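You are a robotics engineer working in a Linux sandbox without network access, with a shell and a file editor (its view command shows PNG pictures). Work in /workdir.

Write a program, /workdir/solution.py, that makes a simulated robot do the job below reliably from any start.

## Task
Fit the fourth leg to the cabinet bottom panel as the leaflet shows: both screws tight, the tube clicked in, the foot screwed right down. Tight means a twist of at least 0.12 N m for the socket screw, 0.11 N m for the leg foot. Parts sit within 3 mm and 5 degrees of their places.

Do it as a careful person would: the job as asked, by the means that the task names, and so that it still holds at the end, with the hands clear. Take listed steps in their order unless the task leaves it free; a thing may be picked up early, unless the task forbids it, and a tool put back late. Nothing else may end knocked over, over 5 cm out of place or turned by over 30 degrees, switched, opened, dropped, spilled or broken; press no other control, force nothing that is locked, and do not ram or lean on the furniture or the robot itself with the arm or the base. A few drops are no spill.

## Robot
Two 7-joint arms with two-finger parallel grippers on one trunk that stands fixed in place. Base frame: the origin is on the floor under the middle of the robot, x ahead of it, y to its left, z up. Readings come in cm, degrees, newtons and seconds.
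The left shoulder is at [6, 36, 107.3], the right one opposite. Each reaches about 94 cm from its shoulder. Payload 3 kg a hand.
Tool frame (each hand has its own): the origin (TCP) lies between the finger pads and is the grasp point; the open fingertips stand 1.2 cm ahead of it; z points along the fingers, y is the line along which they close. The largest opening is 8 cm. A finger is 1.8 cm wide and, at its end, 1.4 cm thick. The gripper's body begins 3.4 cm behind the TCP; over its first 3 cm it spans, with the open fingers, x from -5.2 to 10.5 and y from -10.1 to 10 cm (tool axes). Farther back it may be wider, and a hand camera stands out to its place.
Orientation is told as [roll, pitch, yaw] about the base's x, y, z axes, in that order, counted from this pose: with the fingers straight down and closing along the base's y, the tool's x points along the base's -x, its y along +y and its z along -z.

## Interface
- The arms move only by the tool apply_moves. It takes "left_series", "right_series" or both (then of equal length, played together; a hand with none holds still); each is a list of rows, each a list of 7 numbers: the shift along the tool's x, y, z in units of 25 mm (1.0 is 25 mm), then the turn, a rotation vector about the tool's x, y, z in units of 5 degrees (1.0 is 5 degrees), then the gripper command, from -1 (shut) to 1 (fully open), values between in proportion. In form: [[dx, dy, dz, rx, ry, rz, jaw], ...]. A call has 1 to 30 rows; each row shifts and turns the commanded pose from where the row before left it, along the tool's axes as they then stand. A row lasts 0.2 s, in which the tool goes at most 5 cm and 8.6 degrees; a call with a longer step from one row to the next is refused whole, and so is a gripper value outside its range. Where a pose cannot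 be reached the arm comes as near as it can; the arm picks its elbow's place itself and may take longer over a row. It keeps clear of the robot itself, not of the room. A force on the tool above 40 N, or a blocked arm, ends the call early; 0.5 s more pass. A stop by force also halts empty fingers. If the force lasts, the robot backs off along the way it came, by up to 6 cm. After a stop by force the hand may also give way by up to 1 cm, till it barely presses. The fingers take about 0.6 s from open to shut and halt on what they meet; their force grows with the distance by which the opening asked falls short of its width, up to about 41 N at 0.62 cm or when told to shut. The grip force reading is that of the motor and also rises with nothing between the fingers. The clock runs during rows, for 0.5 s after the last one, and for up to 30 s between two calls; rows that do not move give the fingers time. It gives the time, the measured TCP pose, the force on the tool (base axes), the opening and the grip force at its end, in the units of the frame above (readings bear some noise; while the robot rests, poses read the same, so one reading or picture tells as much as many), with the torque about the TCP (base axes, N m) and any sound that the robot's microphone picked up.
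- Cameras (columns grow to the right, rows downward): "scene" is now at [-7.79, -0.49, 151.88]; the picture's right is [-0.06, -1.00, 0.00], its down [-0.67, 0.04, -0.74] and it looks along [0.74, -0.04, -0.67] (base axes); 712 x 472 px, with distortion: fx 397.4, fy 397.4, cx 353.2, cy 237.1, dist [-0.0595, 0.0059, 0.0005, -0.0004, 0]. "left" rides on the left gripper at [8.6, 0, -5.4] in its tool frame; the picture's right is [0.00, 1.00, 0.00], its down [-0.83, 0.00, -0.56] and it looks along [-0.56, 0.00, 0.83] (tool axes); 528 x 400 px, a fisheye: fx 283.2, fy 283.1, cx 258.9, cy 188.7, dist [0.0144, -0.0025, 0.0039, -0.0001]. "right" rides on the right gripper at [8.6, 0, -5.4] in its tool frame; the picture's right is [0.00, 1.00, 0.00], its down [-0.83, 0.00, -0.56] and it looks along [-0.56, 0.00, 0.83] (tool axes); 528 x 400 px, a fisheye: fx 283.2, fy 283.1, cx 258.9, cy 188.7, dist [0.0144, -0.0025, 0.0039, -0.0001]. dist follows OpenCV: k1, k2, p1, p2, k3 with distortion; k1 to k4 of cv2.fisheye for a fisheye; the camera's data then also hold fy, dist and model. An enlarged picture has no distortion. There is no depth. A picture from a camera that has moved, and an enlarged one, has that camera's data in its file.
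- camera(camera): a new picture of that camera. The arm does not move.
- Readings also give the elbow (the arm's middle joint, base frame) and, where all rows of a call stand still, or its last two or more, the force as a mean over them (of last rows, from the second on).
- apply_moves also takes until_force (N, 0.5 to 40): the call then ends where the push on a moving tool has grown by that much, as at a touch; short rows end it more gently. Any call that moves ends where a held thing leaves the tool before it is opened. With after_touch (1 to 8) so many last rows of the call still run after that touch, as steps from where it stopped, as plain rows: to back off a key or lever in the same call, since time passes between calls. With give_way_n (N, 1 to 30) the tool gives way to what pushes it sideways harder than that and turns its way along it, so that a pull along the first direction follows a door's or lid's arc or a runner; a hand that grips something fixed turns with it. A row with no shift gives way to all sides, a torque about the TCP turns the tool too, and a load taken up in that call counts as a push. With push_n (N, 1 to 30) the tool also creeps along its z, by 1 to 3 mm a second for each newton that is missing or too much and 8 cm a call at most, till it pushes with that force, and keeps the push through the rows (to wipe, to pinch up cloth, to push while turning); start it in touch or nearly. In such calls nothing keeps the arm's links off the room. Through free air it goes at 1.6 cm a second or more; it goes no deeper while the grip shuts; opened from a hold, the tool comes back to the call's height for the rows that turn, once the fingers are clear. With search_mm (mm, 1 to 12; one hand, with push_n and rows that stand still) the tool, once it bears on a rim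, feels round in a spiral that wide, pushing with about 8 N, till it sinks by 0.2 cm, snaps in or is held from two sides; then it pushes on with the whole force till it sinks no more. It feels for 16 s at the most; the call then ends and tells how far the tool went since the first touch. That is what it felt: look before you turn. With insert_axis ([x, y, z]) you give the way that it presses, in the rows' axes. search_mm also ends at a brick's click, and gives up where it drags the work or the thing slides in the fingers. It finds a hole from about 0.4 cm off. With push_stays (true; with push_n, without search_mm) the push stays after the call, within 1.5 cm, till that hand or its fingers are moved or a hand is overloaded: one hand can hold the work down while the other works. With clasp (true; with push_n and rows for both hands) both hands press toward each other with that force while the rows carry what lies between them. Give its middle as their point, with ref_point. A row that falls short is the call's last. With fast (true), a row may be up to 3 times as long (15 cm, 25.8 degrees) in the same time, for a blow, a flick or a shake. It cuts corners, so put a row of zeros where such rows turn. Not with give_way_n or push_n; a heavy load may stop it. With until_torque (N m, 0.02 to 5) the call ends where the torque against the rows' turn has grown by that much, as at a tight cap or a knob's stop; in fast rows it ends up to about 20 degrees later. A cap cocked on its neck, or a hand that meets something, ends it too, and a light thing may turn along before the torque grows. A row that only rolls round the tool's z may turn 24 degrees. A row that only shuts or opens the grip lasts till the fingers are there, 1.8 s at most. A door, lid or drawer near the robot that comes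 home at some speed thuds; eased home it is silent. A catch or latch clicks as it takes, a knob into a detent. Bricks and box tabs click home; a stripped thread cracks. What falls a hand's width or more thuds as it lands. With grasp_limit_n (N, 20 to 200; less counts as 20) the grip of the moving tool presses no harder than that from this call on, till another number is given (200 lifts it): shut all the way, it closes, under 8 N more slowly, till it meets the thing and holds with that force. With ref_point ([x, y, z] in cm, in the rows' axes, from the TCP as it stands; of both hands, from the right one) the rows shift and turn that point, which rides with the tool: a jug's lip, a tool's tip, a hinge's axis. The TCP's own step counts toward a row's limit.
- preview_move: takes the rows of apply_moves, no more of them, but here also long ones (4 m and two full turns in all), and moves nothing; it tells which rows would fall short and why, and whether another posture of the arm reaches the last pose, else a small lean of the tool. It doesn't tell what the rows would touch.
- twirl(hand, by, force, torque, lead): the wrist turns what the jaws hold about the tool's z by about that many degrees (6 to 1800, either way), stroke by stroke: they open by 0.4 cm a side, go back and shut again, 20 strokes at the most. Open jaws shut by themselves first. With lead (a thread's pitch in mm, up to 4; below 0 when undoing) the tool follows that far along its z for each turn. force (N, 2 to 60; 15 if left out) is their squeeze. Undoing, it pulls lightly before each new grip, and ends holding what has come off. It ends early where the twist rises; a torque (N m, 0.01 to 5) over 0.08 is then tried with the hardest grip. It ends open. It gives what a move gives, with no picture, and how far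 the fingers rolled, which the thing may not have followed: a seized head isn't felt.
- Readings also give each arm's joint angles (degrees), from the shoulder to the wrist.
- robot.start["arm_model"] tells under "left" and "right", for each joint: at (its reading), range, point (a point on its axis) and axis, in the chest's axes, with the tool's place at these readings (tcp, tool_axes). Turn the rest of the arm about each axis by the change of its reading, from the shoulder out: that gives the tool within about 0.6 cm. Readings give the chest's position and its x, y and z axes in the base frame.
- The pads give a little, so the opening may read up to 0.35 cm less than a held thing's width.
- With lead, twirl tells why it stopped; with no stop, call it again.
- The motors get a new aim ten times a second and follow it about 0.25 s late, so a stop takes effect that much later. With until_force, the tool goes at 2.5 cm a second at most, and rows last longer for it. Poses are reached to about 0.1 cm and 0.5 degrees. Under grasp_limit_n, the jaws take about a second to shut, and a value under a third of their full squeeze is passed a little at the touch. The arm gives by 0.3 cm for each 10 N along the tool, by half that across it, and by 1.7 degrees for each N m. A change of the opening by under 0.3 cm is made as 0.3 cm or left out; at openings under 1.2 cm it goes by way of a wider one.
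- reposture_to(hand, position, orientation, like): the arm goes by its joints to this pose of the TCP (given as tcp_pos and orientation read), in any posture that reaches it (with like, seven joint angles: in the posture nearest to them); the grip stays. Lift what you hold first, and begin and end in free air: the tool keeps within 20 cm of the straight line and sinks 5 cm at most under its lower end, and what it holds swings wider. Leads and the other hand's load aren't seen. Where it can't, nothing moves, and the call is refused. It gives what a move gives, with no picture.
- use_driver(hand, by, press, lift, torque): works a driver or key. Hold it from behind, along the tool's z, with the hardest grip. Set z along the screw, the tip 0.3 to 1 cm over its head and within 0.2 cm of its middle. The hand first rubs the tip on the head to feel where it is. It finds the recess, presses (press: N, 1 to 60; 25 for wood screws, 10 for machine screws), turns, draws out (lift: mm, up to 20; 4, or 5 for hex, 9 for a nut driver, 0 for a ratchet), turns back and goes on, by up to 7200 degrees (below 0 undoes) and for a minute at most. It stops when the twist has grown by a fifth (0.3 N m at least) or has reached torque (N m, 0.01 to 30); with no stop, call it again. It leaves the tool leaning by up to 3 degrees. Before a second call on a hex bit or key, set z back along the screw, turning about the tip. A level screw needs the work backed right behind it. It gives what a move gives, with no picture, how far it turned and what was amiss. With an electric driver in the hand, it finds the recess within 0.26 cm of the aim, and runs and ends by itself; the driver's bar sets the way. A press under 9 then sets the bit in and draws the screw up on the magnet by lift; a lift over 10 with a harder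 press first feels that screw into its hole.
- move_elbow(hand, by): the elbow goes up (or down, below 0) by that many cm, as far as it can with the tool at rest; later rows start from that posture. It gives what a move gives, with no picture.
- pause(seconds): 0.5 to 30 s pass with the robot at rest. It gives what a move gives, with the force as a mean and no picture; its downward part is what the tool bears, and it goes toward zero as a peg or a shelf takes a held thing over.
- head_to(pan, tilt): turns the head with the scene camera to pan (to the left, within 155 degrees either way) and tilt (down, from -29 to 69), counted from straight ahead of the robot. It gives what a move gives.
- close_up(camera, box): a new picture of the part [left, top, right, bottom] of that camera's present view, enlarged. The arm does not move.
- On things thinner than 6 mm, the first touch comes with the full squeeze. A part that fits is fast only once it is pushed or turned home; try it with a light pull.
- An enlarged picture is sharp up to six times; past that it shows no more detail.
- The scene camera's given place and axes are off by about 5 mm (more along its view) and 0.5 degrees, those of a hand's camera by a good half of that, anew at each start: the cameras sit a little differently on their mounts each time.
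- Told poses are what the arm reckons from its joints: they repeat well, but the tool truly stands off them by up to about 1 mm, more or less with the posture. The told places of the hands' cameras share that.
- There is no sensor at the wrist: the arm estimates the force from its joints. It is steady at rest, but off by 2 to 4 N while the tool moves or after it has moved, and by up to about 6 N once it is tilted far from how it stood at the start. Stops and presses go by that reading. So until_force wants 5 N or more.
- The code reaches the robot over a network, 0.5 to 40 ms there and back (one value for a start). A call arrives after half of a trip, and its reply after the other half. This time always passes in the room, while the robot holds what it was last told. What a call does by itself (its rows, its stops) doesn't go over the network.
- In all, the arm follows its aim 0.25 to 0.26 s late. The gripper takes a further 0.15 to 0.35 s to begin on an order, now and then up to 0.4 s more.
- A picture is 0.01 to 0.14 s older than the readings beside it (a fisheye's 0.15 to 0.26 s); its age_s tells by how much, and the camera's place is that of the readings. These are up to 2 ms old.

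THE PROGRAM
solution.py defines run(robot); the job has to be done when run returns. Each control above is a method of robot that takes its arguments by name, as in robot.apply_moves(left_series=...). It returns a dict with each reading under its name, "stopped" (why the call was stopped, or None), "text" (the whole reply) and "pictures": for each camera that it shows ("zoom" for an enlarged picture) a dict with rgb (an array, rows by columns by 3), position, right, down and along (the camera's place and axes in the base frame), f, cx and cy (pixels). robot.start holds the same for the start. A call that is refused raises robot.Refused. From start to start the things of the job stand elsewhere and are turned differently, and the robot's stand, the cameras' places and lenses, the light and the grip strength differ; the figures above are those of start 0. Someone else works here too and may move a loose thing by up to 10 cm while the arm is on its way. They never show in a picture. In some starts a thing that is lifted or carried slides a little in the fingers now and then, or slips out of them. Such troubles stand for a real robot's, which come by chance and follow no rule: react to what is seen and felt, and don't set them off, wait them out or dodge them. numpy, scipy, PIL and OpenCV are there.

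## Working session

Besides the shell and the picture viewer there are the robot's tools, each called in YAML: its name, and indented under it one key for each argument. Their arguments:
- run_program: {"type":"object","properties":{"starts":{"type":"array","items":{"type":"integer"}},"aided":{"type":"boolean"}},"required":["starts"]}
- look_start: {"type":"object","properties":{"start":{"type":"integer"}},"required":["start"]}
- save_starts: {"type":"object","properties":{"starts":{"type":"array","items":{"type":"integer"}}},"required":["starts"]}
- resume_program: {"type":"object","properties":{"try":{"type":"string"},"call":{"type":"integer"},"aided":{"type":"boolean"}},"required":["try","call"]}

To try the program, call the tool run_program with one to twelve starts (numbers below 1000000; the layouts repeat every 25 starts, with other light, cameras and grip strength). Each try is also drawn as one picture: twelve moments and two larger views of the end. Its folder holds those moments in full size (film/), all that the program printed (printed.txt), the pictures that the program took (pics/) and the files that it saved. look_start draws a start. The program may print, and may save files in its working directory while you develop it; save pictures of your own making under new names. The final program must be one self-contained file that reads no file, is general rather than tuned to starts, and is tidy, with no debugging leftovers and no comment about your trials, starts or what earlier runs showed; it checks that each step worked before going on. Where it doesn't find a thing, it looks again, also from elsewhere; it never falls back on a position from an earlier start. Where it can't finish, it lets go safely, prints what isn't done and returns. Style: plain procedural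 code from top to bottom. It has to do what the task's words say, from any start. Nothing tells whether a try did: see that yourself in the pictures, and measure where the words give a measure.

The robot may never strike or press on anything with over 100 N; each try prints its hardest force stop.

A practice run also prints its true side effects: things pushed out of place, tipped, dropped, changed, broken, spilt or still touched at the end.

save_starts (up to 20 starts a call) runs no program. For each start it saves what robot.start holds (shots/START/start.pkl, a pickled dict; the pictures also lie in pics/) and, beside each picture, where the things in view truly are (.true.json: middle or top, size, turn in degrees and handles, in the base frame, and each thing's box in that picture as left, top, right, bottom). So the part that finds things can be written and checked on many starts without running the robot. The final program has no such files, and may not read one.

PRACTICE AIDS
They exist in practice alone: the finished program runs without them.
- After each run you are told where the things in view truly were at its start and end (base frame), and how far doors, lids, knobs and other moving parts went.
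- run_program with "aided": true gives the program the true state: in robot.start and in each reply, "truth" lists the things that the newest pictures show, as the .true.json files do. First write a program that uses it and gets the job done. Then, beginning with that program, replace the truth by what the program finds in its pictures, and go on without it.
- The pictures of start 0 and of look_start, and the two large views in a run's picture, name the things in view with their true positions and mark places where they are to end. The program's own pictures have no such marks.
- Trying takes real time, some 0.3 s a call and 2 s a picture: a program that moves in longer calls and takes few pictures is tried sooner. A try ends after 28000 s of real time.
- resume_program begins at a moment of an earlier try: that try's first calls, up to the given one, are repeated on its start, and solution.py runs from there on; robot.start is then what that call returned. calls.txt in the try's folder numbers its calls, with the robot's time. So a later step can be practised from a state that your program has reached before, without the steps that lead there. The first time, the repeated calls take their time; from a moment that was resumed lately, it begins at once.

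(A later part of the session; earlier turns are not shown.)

View /workdir/my/a.png

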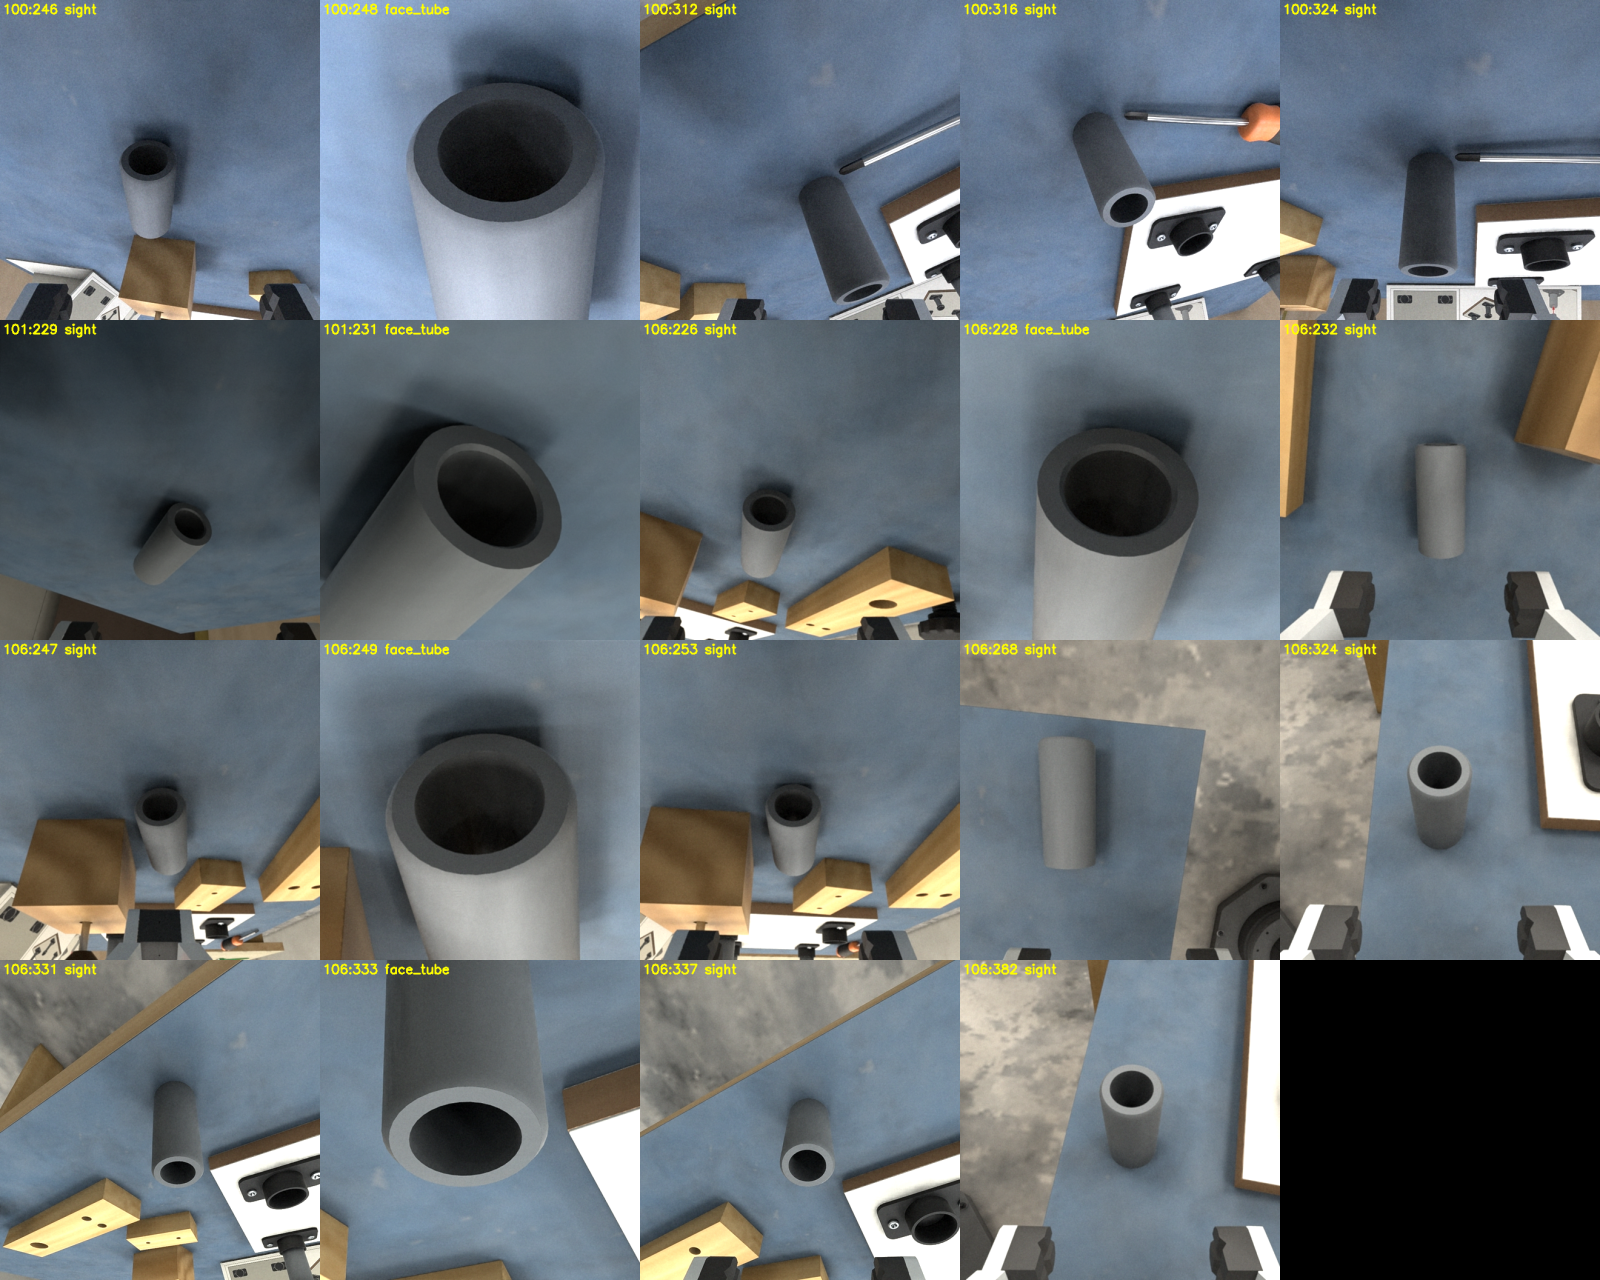

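```bash
cd /workdir; wc -l src/*.py; cat src/a_shapes.py src/b_vision.py
```

```text
  196 src/a_shapes.py
  329 src/b_vision.py
  273 src/c_motion.py
  324 src/d_looking.py
  277 src/e_handling.py
  349 src/f_job.py
 1748 total
"""Fit the fourth levelling leg to the cabinet bottom panel.

The left hand assembles: socket, two screws, tube, foot. The right hand fetches what the
left one cannot reach. Things are found by fitting their shapes to the pictures.
Lengths are in cm and angles in degrees; a pose is a 4 x 4 matrix in the base frame.
"""
import functools
import heapq
import itertools

import cv2
import numpy as np
from scipy.optimize import least_squares, minimize
from scipy.spatial.transform import Rotation

# ---------------------------------------------------------------- poses

X, Y, Z = np.eye(3)
inv = np.linalg.inv
norm = np.linalg.norm


def unit(vector):
    return np.asarray(vector, float) / max(norm(vector), 1e-9)


def shift(x=0.0, y=0.0, z=0.0):
    pose = np.eye(4)
    pose[:3, 3] = x, y, z
    return pose


def turn(axis, angle=1.0):
    """Turn about the axis by the angle times the axis' length."""
    pose = np.eye(4)
    pose[:3, :3] = cv2.Rodrigues(np.radians(angle) * np.asarray(axis, float))[0]
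    return pose


def turn_vector(pose):
    return np.degrees(Rotation.from_matrix(pose[:3, :3]).as_rotvec())


def swing(source, target):
    """The smallest turn that takes one direction to another."""
    return turn(unit(np.cross(source, target)), angle_between(source, target))


def angle_between(a, b):
    return np.degrees(np.arctan2(norm(np.cross(a, b)), np.dot(a, b)))


def apply(pose, points):
    return np.asarray(points) @ pose[:3, :3].T + pose[:3, 3]


def about(point, motion):
    """The motion, taken about the given point instead of the origin."""
    return shift(*point) @ motion @ shift(*-np.asarray(point))


def heading(vector):
    return np.degrees(np.arctan2(vector[1], vector[0]))


def wrap(angle, period=360):
    return (angle + period / 2) % period - period / 2


def distance(a, b):
    return norm(a[:3, 3] - b[:3, 3])


def turn_between(a, b):
    return norm(turn_vector(inv(a) @ b))


def grid(x_range, y_range, step):
    return np.mgrid[x_range[0]:x_range[1]:step, y_range[0]:y_range[1]:step].reshape(2, -1).T


# ---------------------------------------------------------------- shapes

TABLE = 74.0
PANEL_TOP = 1.9
SEAT = shift(12.2, -8.75, PANEL_TOP)          # the free socket's place on the panel
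FITTED = [(-12.2, -8.75), (-12.2, 8.75), (12.2, 8.75)]
PEG_HOLES = [(0, -1.2, 0), (0, 1.2, 0)]
SCREW_HOLES = [(-3.3, 0, 0), (3.3, 0, 0)]
SCREW_STANDS = [(-2.5, 0, 2.2), (2.5, 0, 2.2)]  # where the screws' tips are in their block
PEG, PLATE, BOSS = 0.9, 0.5, 2.6              # heights of the socket, from the underside of its plate
TUBE_LENGTH, FOOT_HEIGHT, SCREW_LENGTH, DRIVER_LENGTH = 7.5, 4.1, 2.1, 22.0
THREAD_LENGTH = 1.8
TUBE_TOP = PLATE + TUBE_LENGTH                # heights of a fitted leg over the panel
LEG_HEIGHT = TUBE_TOP + FOOT_HEIGHT - THREAD_LENGTH


def slab(colour, length, width, bottom, top, corner=0.0, x=0.0, y=0.0):
    """A box with rounded upright edges, with points on its edges and points inside it."""
    middle = np.array([x, y, (bottom + top) / 2])
    half = np.array([length, width, top - bottom]) / 2
    rim = []
    for quarter, signs in enumerate(((1, 1), (-1, 1), (-1, -1), (1, -1))):
        for angle in np.linspace(0, np.pi / 2, 7 if corner else 1) + quarter * np.pi / 2:
            rim.append((half[:2] - corner) * signs + corner * np.array([np.cos(angle), np.sin(angle)]))
    edges = np.array([(*point, z) for point in rim for z in (-half[2], half[2])])
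    steps = [np.linspace(-1, 1, int(min(2 + size / 1.5, 7))) * max(size - 0.25 - 0.3 * corner, 0) for size in half]
    inner = np.unique(list(itertools.product(*steps)), axis=0)
    return dict(colour=colour, middle=middle, half=half, corner=corner, outline=edges + middle, inner=inner + middle)


def rod(colour, diameter, bottom, top, x=0.0, y=0.0):
    return slab(colour, diameter, diameter, bottom, top, diameter / 2, x, y)


def board(side, face, length, width, height):
    return [slab(side, length, width, 0, height), slab(face, length, width, height - 0.01, height)]


def leg(x=0.0, y=0.0, z=0.0):
    """Plate, boss, tube and foot of a fitted leg."""
    return [slab('black', 8.8, 4.8, z, z + PLATE, 0.8, x, y), rod('black', 4.1, z + PLATE, z + BOSS, x, y),
            rod('any', 3.4, z + BOSS, z + TUBE_TOP, x, y), rod('black', 5.1, z + LEG_HEIGHT - 1.2, z + LEG_HEIGHT, x, y)]


# Each thing is a list of parts, stacked along its z. The socket's origin is under its
# plate, the driver's and the screw's at the tip, the foot's at the end of its stud. The tube's
# origin is its middle, and its z points to the countersunk end, which takes the foot.
SHAPES = {
    'panel': board('any', 'white', 37, 28, PANEL_TOP) + [part for x, y in FITTED for part in leg(x, y, PANEL_TOP)],
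    'driver': [rod('any', 0.6, 0, 8), rod('any', 3.0, 8, 11), slab('red', 4.1, 4.1, 11.1, DRIVER_LENGTH - 0.2, 0.7)],
    'tool block': board('wood', 'lit wood', 10.5, 7, 7),
    'parts block': board('wood', 'lit wood', 22, 6, 3),
    'screw block': board('wood', 'lit wood', 10, 5, 3),
    'screwdriver': [rod('any', 0.6, -15.7, -4.7), rod('orange', 2.5, -5.3, -3.3),
                    rod('orange', 2.9, 3.1, 4.7), rod('black', 3.1, -3.3, 3.1)],
    'socket': leg()[:2],
    'foot': [rod('black', 2.1, 0, THREAD_LENGTH), rod('black', 2.9, THREAD_LENGTH, 2.9),
             rod('black', 5.1, 2.9, FOOT_HEIGHT)],
    'tube': [rod('grey', 3.4, -TUBE_LENGTH / 2, TUBE_LENGTH / 2)],
    'screw': [rod('steel', 0.38, 0, 0.15), rod('steel', 0.57, 0.15, 1.6),
              rod('steel', 1.05, 1.6, 1.95), rod('steel', 0.87, 1.95, SCREW_LENGTH)],
}

# The end of the driver, with its point.
BIT = [rod('any', 0.55, 0.8, 2.5), rod('any', 0.65, 2.5, 4.0)]
BIT[0]['outline'] = np.vstack([BIT[0]['outline'], (0, 0, 0)])

# The ways in which each thing rests on a level top, before it is turned about the upright and shifted.
LEVEL = np.eye(4)
STANCES = {
    'panel': [LEVEL],
    'driver': [shift(z=0.6)],
    'tool block': [LEVEL],
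    'parts block': [LEVEL],
    'screw block': [LEVEL],
    'screwdriver': [shift(z=1.5) @ turn(Y, 90)],
    'socket': [shift(z=0.95) @ turn(Y, 12.5)],
    'foot': [LEVEL, shift(x=-2, z=0.85) @ turn(Y, 60), shift(z=FOOT_HEIGHT) @ turn(Y, 180)],
    'tube': [shift(z=1.7) @ turn(Y, 90), shift(z=TUBE_LENGTH / 2)],
}


def outline(parts, pose=LEVEL):
    return apply(pose, np.vstack([part['outline'] for part in parts]))


def middle(parts, pose=LEVEL):
    points = outline(parts)
    return apply(pose, (points.min(0) + points.max(0)) / 2)


def skin(parts, step=1.7):
    """Points spread over the parts' surfaces."""
    points = []
    for part in parts:
        half, corner = part['half'], part['corner']
        box = np.array(list(itertools.product(*[np.linspace(-size, size, int(2 * size / step) + 2) for size in half])))
        box = box[np.isclose(np.abs(box), half).any(1)]
        core = np.clip(box[:, :2], corner - half[:2], half[:2] - corner)
        beyond = box[:, :2] - core
        box[:, :2] = core + beyond * corner / np.maximum(norm(beyond, axis=1, keepdims=True), corner + 1e-9)
        points.append(box + part['middle'])
    return np.vstack(points)


def gaps(points, parts, pose):
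    """Each point's distance from the parts; below zero inside them."""
    local = apply(inv(pose), points)[:, None]
    corners = np.array([part['corner'] for part in parts])
    out = np.abs(local - [part['middle'] for part in parts]) - [part['half'] for part in parts]
    x, y, z = out[..., 0] + corners, out[..., 1] + corners, out[..., 2]
    side = np.hypot(np.maximum(x, 0), np.maximum(y, 0)) + np.minimum(np.maximum(x, y), 0) - corners
    return (np.hypot(np.maximum(side, 0), np.maximum(z, 0)) + np.minimum(np.maximum(side, z), 0)).min(1)


# ---------------------------------------------------------------- pictures

def camera_pose(picture):
    pose = shift(*picture['position'])
    pose[:3, :3] = Rotation.from_matrix(np.transpose([picture[key] for key in ('right', 'down', 'along')])).as_matrix()
    return pose


def project(view, points):
    local = (np.asarray(points) - view['pose'][:3, 3]) @ view['pose'][:3, :3]
    return local[..., :2] / np.maximum(local[..., 2:], 0.5) * view['f'] + view['centre']


def back_project(view, pixels, height):
    """The points at that height which show at the pixels."""
    flat = (np.atleast_2d(pixels) - view['centre']) / view['f']
    rays = np.c_[flat, np.ones(len(flat))] @ view['pose'][:3, :3].T
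    eye = view['pose'][:3, 3]
    return eye + rays * ((height - eye[2]) / np.minimum(rays[:, 2:], -1e-3))


def in_picture(view, points, border=0):
    pixels = project(view, points)
    return np.all((pixels >= border) & (pixels < np.array(view['light'].shape[::-1]) - 1 - border), axis=-1)


def make_view(picture):
    """An enlarged picture with its camera: grey values, and logarithms of brightness and of two colour ratios."""
    rgb = cv2.GaussianBlur(picture['rgb'].astype(np.float32), (0, 0), 1.0)
    colour = np.log(rgb + 4)
    return dict(pose=camera_pose(picture), f=picture['f'], centre=np.array([picture['cx'], picture['cy']]),
                grey=rgb.mean(2), hidden=np.zeros(rgb.shape[:2], bool),
                light=colour.mean(2), warm=colour[..., 0] - colour[..., 2], red=colour[..., 0] - colour[..., 1])


def sample(image, pixels):
    pixels = np.asarray(pixels, np.float32)
    flat = pixels.reshape(-1, pixels.shape[-2], 2)
    values = cv2.remap(np.asarray(image, np.float32), flat, None, cv2.INTER_LINEAR, borderMode=cv2.BORDER_REPLICATE)
    return values.reshape(pixels.shape[:-1])


def pixels_per_cm(view, point):
    return view['f'] / ((point - view['pose'][:3, 3]) @ view['pose'][:3, 2])


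def above(values, level, softness):
    return np.clip((values - level) / softness, -1, 1)


def colour_evidence(view):
    """For each colour, how much each pixel speaks for it (1) or against it (-1).

    Colours are judged against the blue table top, which takes out the light's strength and cast.
    """
    smooth = cv2.blur(view['warm'], (7, 7))
    lit = (view['light'] > np.median(view['light']) - 0.7) & ~view['hidden']
    blue = lit & (smooth < np.percentile(smooth[lit], 4) + 0.08)
    light, warm, red = (view[key] - np.median(view[key][blue]) for key in ('light', 'warm', 'red'))
    table = np.minimum(-above(cv2.blur(warm, (3, 3)), 0.115, 0.05), above(light, -1.3, 0.2))
    plain = np.minimum(-table, np.maximum(-above(warm, 0.52, 0.1), -above(light, -1.3, 0.2)))
    tinted = above(warm, 0.58, 0.1)
    wood = np.minimum(tinted, -above(red, 0.56, 0.06))
    evidence = {
        'white': np.minimum(plain, above(light, 0.42, 0.1)),
        'grey': np.minimum.reduce([plain, -above(light, 0.5, 0.1), np.maximum(above(light, -0.45, 0.15), 0.6)]),
        'black': np.minimum(plain, -above(light, -0.15, 0.15)),
        'wood': np.minimum(wood, 0.7 - 0.3 * above(light, 0.1, 0.15)),
        'lit wood': np.minimum(wood, 0.5 + 0.5 * above(light, 0.1, 0.15)),
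        'orange': np.minimum.reduce([tinted, above(red, 0.5, 0.05), -above(red, 1.0, 0.1)]),
        'red': above(red, 1.0, 0.15),
        'steel': np.minimum(-tinted, above(light, -0.3, 0.2)),
    }
    # Another thing may stand in front, so only bare table speaks fully against a colour.
    evidence = {key: np.maximum(value, -0.65 - 0.35 * table) for key, value in evidence.items()}
    evidence.update(any=-0.3 * table, table=table)
    return {key: value * ~view['hidden'] for key, value in evidence.items()}


def paint(view, parts, pose):
    """The picture region that the parts cover, and for each of its pixels the number of the part."""
    outlines = [project(view, apply(pose, part['outline'])) for part in parts]
    size = view['light'].shape[::-1]
    low = np.clip(np.min([points.min(0) for points in outlines], 0), 0, np.subtract(size, 1)).astype(int)
    high = np.clip(np.max([points.max(0) for points in outlines], 0) + 2, low + 1, size).astype(int)
    labels = np.zeros((high - low)[::-1], np.uint8)
    eye = (view['pose'][:3, 3] - pose[:3, 3]) @ pose[:3, 2]
    for index in np.argsort([-abs(part['middle'][2] - eye) for part in parts]):
        hull = cv2.convexHull(np.round(np.clip(outlines[index] - low, -3e4, 3e4) * 16).astype(np.int32))
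        cv2.fillConvexPoly(labels, hull, int(index) + 1, shift=4)
    return (slice(low[1], high[1]), slice(low[0], high[0])), labels


def agreement(view, evidence, parts, pose):
    """The evidence summed over the shape's picture, and the area that this picture has."""
    region, labels = paint(view, parts, pose)
    total = area = 0.0
    for number, part in enumerate(parts, 1):
        mask = (labels == number).view(np.uint8)
        count = cv2.countNonZero(mask)
        total += count * cv2.mean(evidence[part['colour']][region], mask)[0]
        area += count * (part['colour'] != 'any')
    return total, max(area, 1.0)


def silhouette(view, parts, pose, margin=0):
    region, labels = paint(view, parts, pose)
    mask = np.zeros(view['light'].shape, np.uint8)
    mask[region] = labels > 0
    return cv2.dilate(mask, np.ones((2 * margin + 1,) * 2, np.uint8)) > 0


def refine(view, evidence, parts, posed, steps, tolerance=0.02, stiffness=0.0):
    """Fit the shape, whose pose is posed(values). Gives the pose and the share of it that agrees."""
    steps = np.array(steps, float)
    area = agreement(view, evidence, parts, posed(0 * steps))[1]

    def misfit(values):
        return stiffness * values @ values - agreement(view, evidence, parts, posed(values * steps))[0] / area

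    values = 0 * steps
    for size in (1.0, 0.3):
        simplex = values + size * np.vstack([0 * steps, np.eye(len(steps))])
        values = minimize(misfit, values, method='Nelder-Mead', options=dict(
            initial_simplex=simplex, xatol=tolerance, fatol=1.0, maxfev=60 * len(steps))).x
    total, area = agreement(view, evidence, parts, posed(values * steps))
    return posed(values * steps), total / area


def slid(pose):
    """The poses that a thing takes when it is shifted and turned on a level top."""
    return lambda values: shift(*values[:2]) @ about(pose[:3, 3], turn(Z, values[2])) @ pose


def refine_standing(view, evidence, name, pose):
    extent = np.ptp(outline(SHAPES[name], pose), axis=0)[:2].max()
    return refine(view, evidence, SHAPES[name], slid(pose), (0.8, 0.8, 100 / extent), tolerance=0.05)


def search(view, evidence, name, rests):
    """Try the thing in all headings, for each stance at its spots, and refine the best tries."""
    parts = [part for part in SHAPES[name] if part['colour'] != 'any']
    main = max(parts, key=lambda part: len(part['inner']))
    limit = np.array(view['light'].shape[::-1]) - 1

    def votes(part, pose, spots):
        pixels = project(view, spots[:, None] + apply(pose, part['inner']))
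        inside = np.all((pixels >= 0) & (pixels <= limit), axis=-1)
        pixels = np.clip(pixels, 0, limit).astype(int)
        return evidence[part['colour']][pixels[..., 1], pixels[..., 0]] * inside

    fits = []
    for stance, spots in rests:
        spots = spots[np.mean(votes(main, stance, spots) > 0, axis=1) > 0.15]
        tries = []
        for yaw in range(0, 360, 12) if len(spots) else ():
            pose = turn(Z, yaw) @ stance
            scores = np.hstack([votes(part, pose, spots) for part in parts]).mean(1)
            tries.append((scores.max(), shift(*spots[scores.argmax()]) @ pose))
        chosen = []
        for _, pose in sorted(tries, key=lambda item: -item[0]):
            if len(chosen) < 3 and all(distance(pose, other) > 3 or turn_between(pose, other) > 40 for other in chosen):
                chosen.append(pose)
        fits += [refine_standing(view, evidence, name, pose) for pose in chosen]
    return max(fits, default=(None, -1.0), key=lambda fit: agreement(view, evidence, SHAPES[name], fit[0])[0])


def explain(view, evidence, name, pose):
    """Take the pixels that a thing accounts for out of the evidence for other things."""
    for colour in {part['colour'] for part in SHAPES[name]} - {'white'}:
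        mask = silhouette(view, [part for part in SHAPES[name] if part['colour'] == colour], pose, 2)
        for key in ('wood', 'lit wood') if 'wood' in colour else ('grey', 'black', 'orange'):
            evidence[key][mask] = np.minimum(evidence[key][mask], -0.2)


def rim_points(view, parts, pose):
    """Points on the shape's visible outline, in its own frame, and the outward way at each in the picture."""
    points, normals = [], []
    for part in parts:
        pixels = project(view, apply(pose, part['outline']))
        ring = cv2.convexHull(pixels.astype(np.float32), returnPoints=False).ravel()
        for start, end in zip(ring, np.roll(ring, -1)):
            edge = pixels[end] - pixels[start]
            count = int(norm(edge) / 6 + 0.7)
            for share in (np.arange(count) + 0.5) / max(count, 1):
                points.append(part['outline'][start] * (1 - share) + part['outline'][end] * share)
                normals.append(unit([edge[1], -edge[0]]))
    points, normals = np.array(points), np.array(normals)
    covered = silhouette(view, parts, pose) | view['hidden']
    beside = project(view, apply(pose, points)) + 3 * normals
    visible = in_picture(view, apply(pose, points), 8) & (sample(covered, beside) < 0.5)
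    return points[visible], normals[visible]


def fit_outline(view, parts, posed, spreads, reaches=(0.6, 0.25, 0.1)):
    """Fit a shape's outline to the edges of something dark on a light ground.

    The pose is posed(values), and the values are expected within their spreads. One more value is the
    width by which all edges seem to lie too far out. Gives the pose and the share of the outline that is on an edge.
    """
    spreads = np.r_[spreads, 0.03]
    values = np.zeros(len(spreads))
    scale = pixels_per_cm(view, middle(parts, posed(values)))
    for reach in reaches:
        points, normals = rim_points(view, parts, posed(values))
        if len(points) < 12:
            return posed(values), 0.0
        pixels = project(view, apply(posed(values), points))
        offsets = np.arange(-int(reach * scale) - 2, int(reach * scale) + 3)
        slopes = np.gradient(sample(view['grey'], pixels[:, None] + offsets[:, None] * normals[:, None]), axis=1)
        peaks = np.maximum(slopes - 0.7 * slopes.max(1, keepdims=True), 0)
        peaks *= np.abs(offsets - offsets[slopes.argmax(1), None]) < 5
        edges = pixels + normals * (peaks @ offsets / (peaks.sum(1) + 1e-6))[:, None]
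        strong = slopes.max(1) > max(0.25 * np.percentile(slopes.max(1), 80), 1.0)

        def misses(values):
            return np.sum((project(view, apply(posed(values), points)) - edges) * normals, axis=1)[strong] / scale + values[-1]

        def residuals(values):
            bounded = np.arctan(misses(values) / (0.15 * reach)) * 0.15 * reach
            return np.r_[bounded / (0.004 * np.sqrt(len(points))), values / spreads]

        values = least_squares(residuals, values, x_scale=spreads).x
    return posed(values), np.sum(np.abs(misses(values)) < 0.04) / len(points)


def find_tip(view, pose):
    """Lay the outline of the driver's bit on its faint edges. Gives the tip's place and the mean contrast."""
    points, normals = rim_points(view, BIT, pose)
    shifts = grid((-1.6, 1.6), (-1.6, 1.6), 0.02) * pixels_per_cm(view, pose[:3, 3])
    spots = project(view, apply(pose, points)) + shifts[:, None]
    contrast = sample(view['light'], spots + 3 * normals) - sample(view['light'], spots - 3 * normals)
    contrast = np.clip(contrast, -0.1, 0.1).mean(1)
    return back_project(view, project(view, pose[:3, 3]) + shifts[contrast.argmax()], pose[2, 3])[0], contrast.max()


def find_holes(view, expected):
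    """The seat's pose and the pixels of its four holes, or None. The pose is headed like the expected one."""
    height = expected[2, 3]
    size = int(1.8 * pixels_per_cm(view, expected[:3, 3])) | 1
    white = cv2.morphologyEx(view['grey'], cv2.MORPH_CLOSE, np.ones((size, size), np.uint8))
    dark = (view['grey'] < 0.65 * white) & (white > 0.5 * white.max()) & ~view['hidden']
    pegs, pilots = [], []
    for contour in cv2.findContours(dark.astype(np.uint8), cv2.RETR_LIST, cv2.CHAIN_APPROX_NONE)[0]:
        rim = back_project(view, contour[:, 0], height)
        moments = cv2.moments(rim[:, :2].astype(np.float32))
        diameter = 2 * np.sqrt(moments['m00'] / np.pi)
        if 0.35 < diameter < 1.35:
            centre = np.array([moments['m10'] / moments['m00'], moments['m01'] / moments['m00'], height])
            if norm(rim - centre, axis=1).max() < 0.65 * diameter:
                (pegs if diameter > 0.8 else pilots).append(centre)
    for pair, ends in itertools.product(itertools.permutations(pegs, 2), itertools.permutations(pilots, 2)):
        holes = np.array(pair + ends)
        seat = shift(*holes.mean(0)) @ turn(Z, heading(ends[1] - ends[0]))
        if turn_between(seat, expected) < 90 and np.abs(apply(seat, PEG_HOLES + SCREW_HOLES) - holes).max() < 0.25:
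            return seat, project(view, holes)
    return None


# ---------------------------------------------------------------- what is where

PLACES = {}                                   # pose of each loose thing that no hand holds
HELD = {}                                     # hand: name of the thing and its pose in the tool frame
HOMES = {}                                    # where the things belong that have to go back
DONE = []                                     # the finished parts of the job
EDGES = {}                                    # the table top's near, right and left edge
BACK_EDGE = 101.0                             # the leaflet stands behind this
SEARCH_ORDER = [['panel'], ['driver'], ['tool block'], ['parts block'], ['screw block'],
                ['socket'], ['screwdriver'], ['foot', 'tube']]
THINGS = sum(SEARCH_ORDER, [])


def seat():
    return PLACES['panel'] @ SEAT


def on_table(points, margin):
    x, y = np.asarray(points)[..., 0], np.asarray(points)[..., 1]
    return ((x > EDGES['near'] + margin) & (x < BACK_EDGE)
            & (y > EDGES['right'] + margin) & (y < EDGES['left'] - margin))


def table_evidence(view):
    """Colour evidence without the floor, the walls and the leaflet."""
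    evidence = colour_evidence(view)
    rows, columns = np.indices(view['light'].shape)
    ground = back_project(view, np.c_[columns.ravel(), rows.ravel()], TABLE)
    if not EDGES:
        bare = cv2.erode(evidence['table'], np.ones((5, 5))).ravel() > 0.5
        (near, right, _), (_, left, _) = np.percentile(ground[bare], (0.1, 99.9), axis=0)
        EDGES.update(near=near, right=right, left=left)
    outside = ~on_table(ground, -1.0).reshape(rows.shape)
    for key in ('white', 'grey', 'black', 'wood', 'lit wood', 'orange'):
        evidence[key][outside] = np.minimum(evidence[key][outside], -0.2)
    return evidence


def possible_rests(name, near, radius):
    """The stances in which the thing could be, each with the spots where it could be so."""
    spots = grid((EDGES['near'], BACK_EDGE), (EDGES['right'], EDGES['left']), 1.4)
    spots = np.c_[spots, np.full(len(spots), TABLE)]
    if name == 'tool block' and 'driver' in PLACES:
        near, radius = PLACES['driver'][:3, 3], 3.5
    if near is not None:
        spots = spots[norm(spots[:, :2] - near[:2], axis=1) < radius]
    if name in ('socket', 'foot', 'tube') and 'panel' in PLACES:
        spots[gaps(spots, SHAPES['panel'], PLACES['panel']) <= 0.01, 2] += PANEL_TOP
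    if name == 'socket' and 'parts block' in PLACES:
        raised = gaps(spots, SHAPES['parts block'], PLACES['parts block'])
        return [(LEVEL, spots[raised < 1] + 3 * Z), (STANCES[name][0], spots[raised > 4])]
    return [(stance, spots) for stance in STANCES[name]]


def seek(view, evidence, names, near=None, radius=np.inf):
    """Search for things that may be taken for each other. Gives the poses that explain the picture best."""
    results = []
    for order in itertools.permutations(names):
        rest = {key: value.copy() for key, value in evidence.items()}
        found, total = {}, 0.0
        for name in order:
            pose, share = search(view, rest, name, possible_rests(name, near, radius))
            if share > 0.25:
                found[name] = pose
                total += agreement(view, rest, SHAPES[name], pose)[0]
                explain(view, rest, name, pose)
        results.append((total, found))
    return max(results, key=lambda result: result[0])[1]
```

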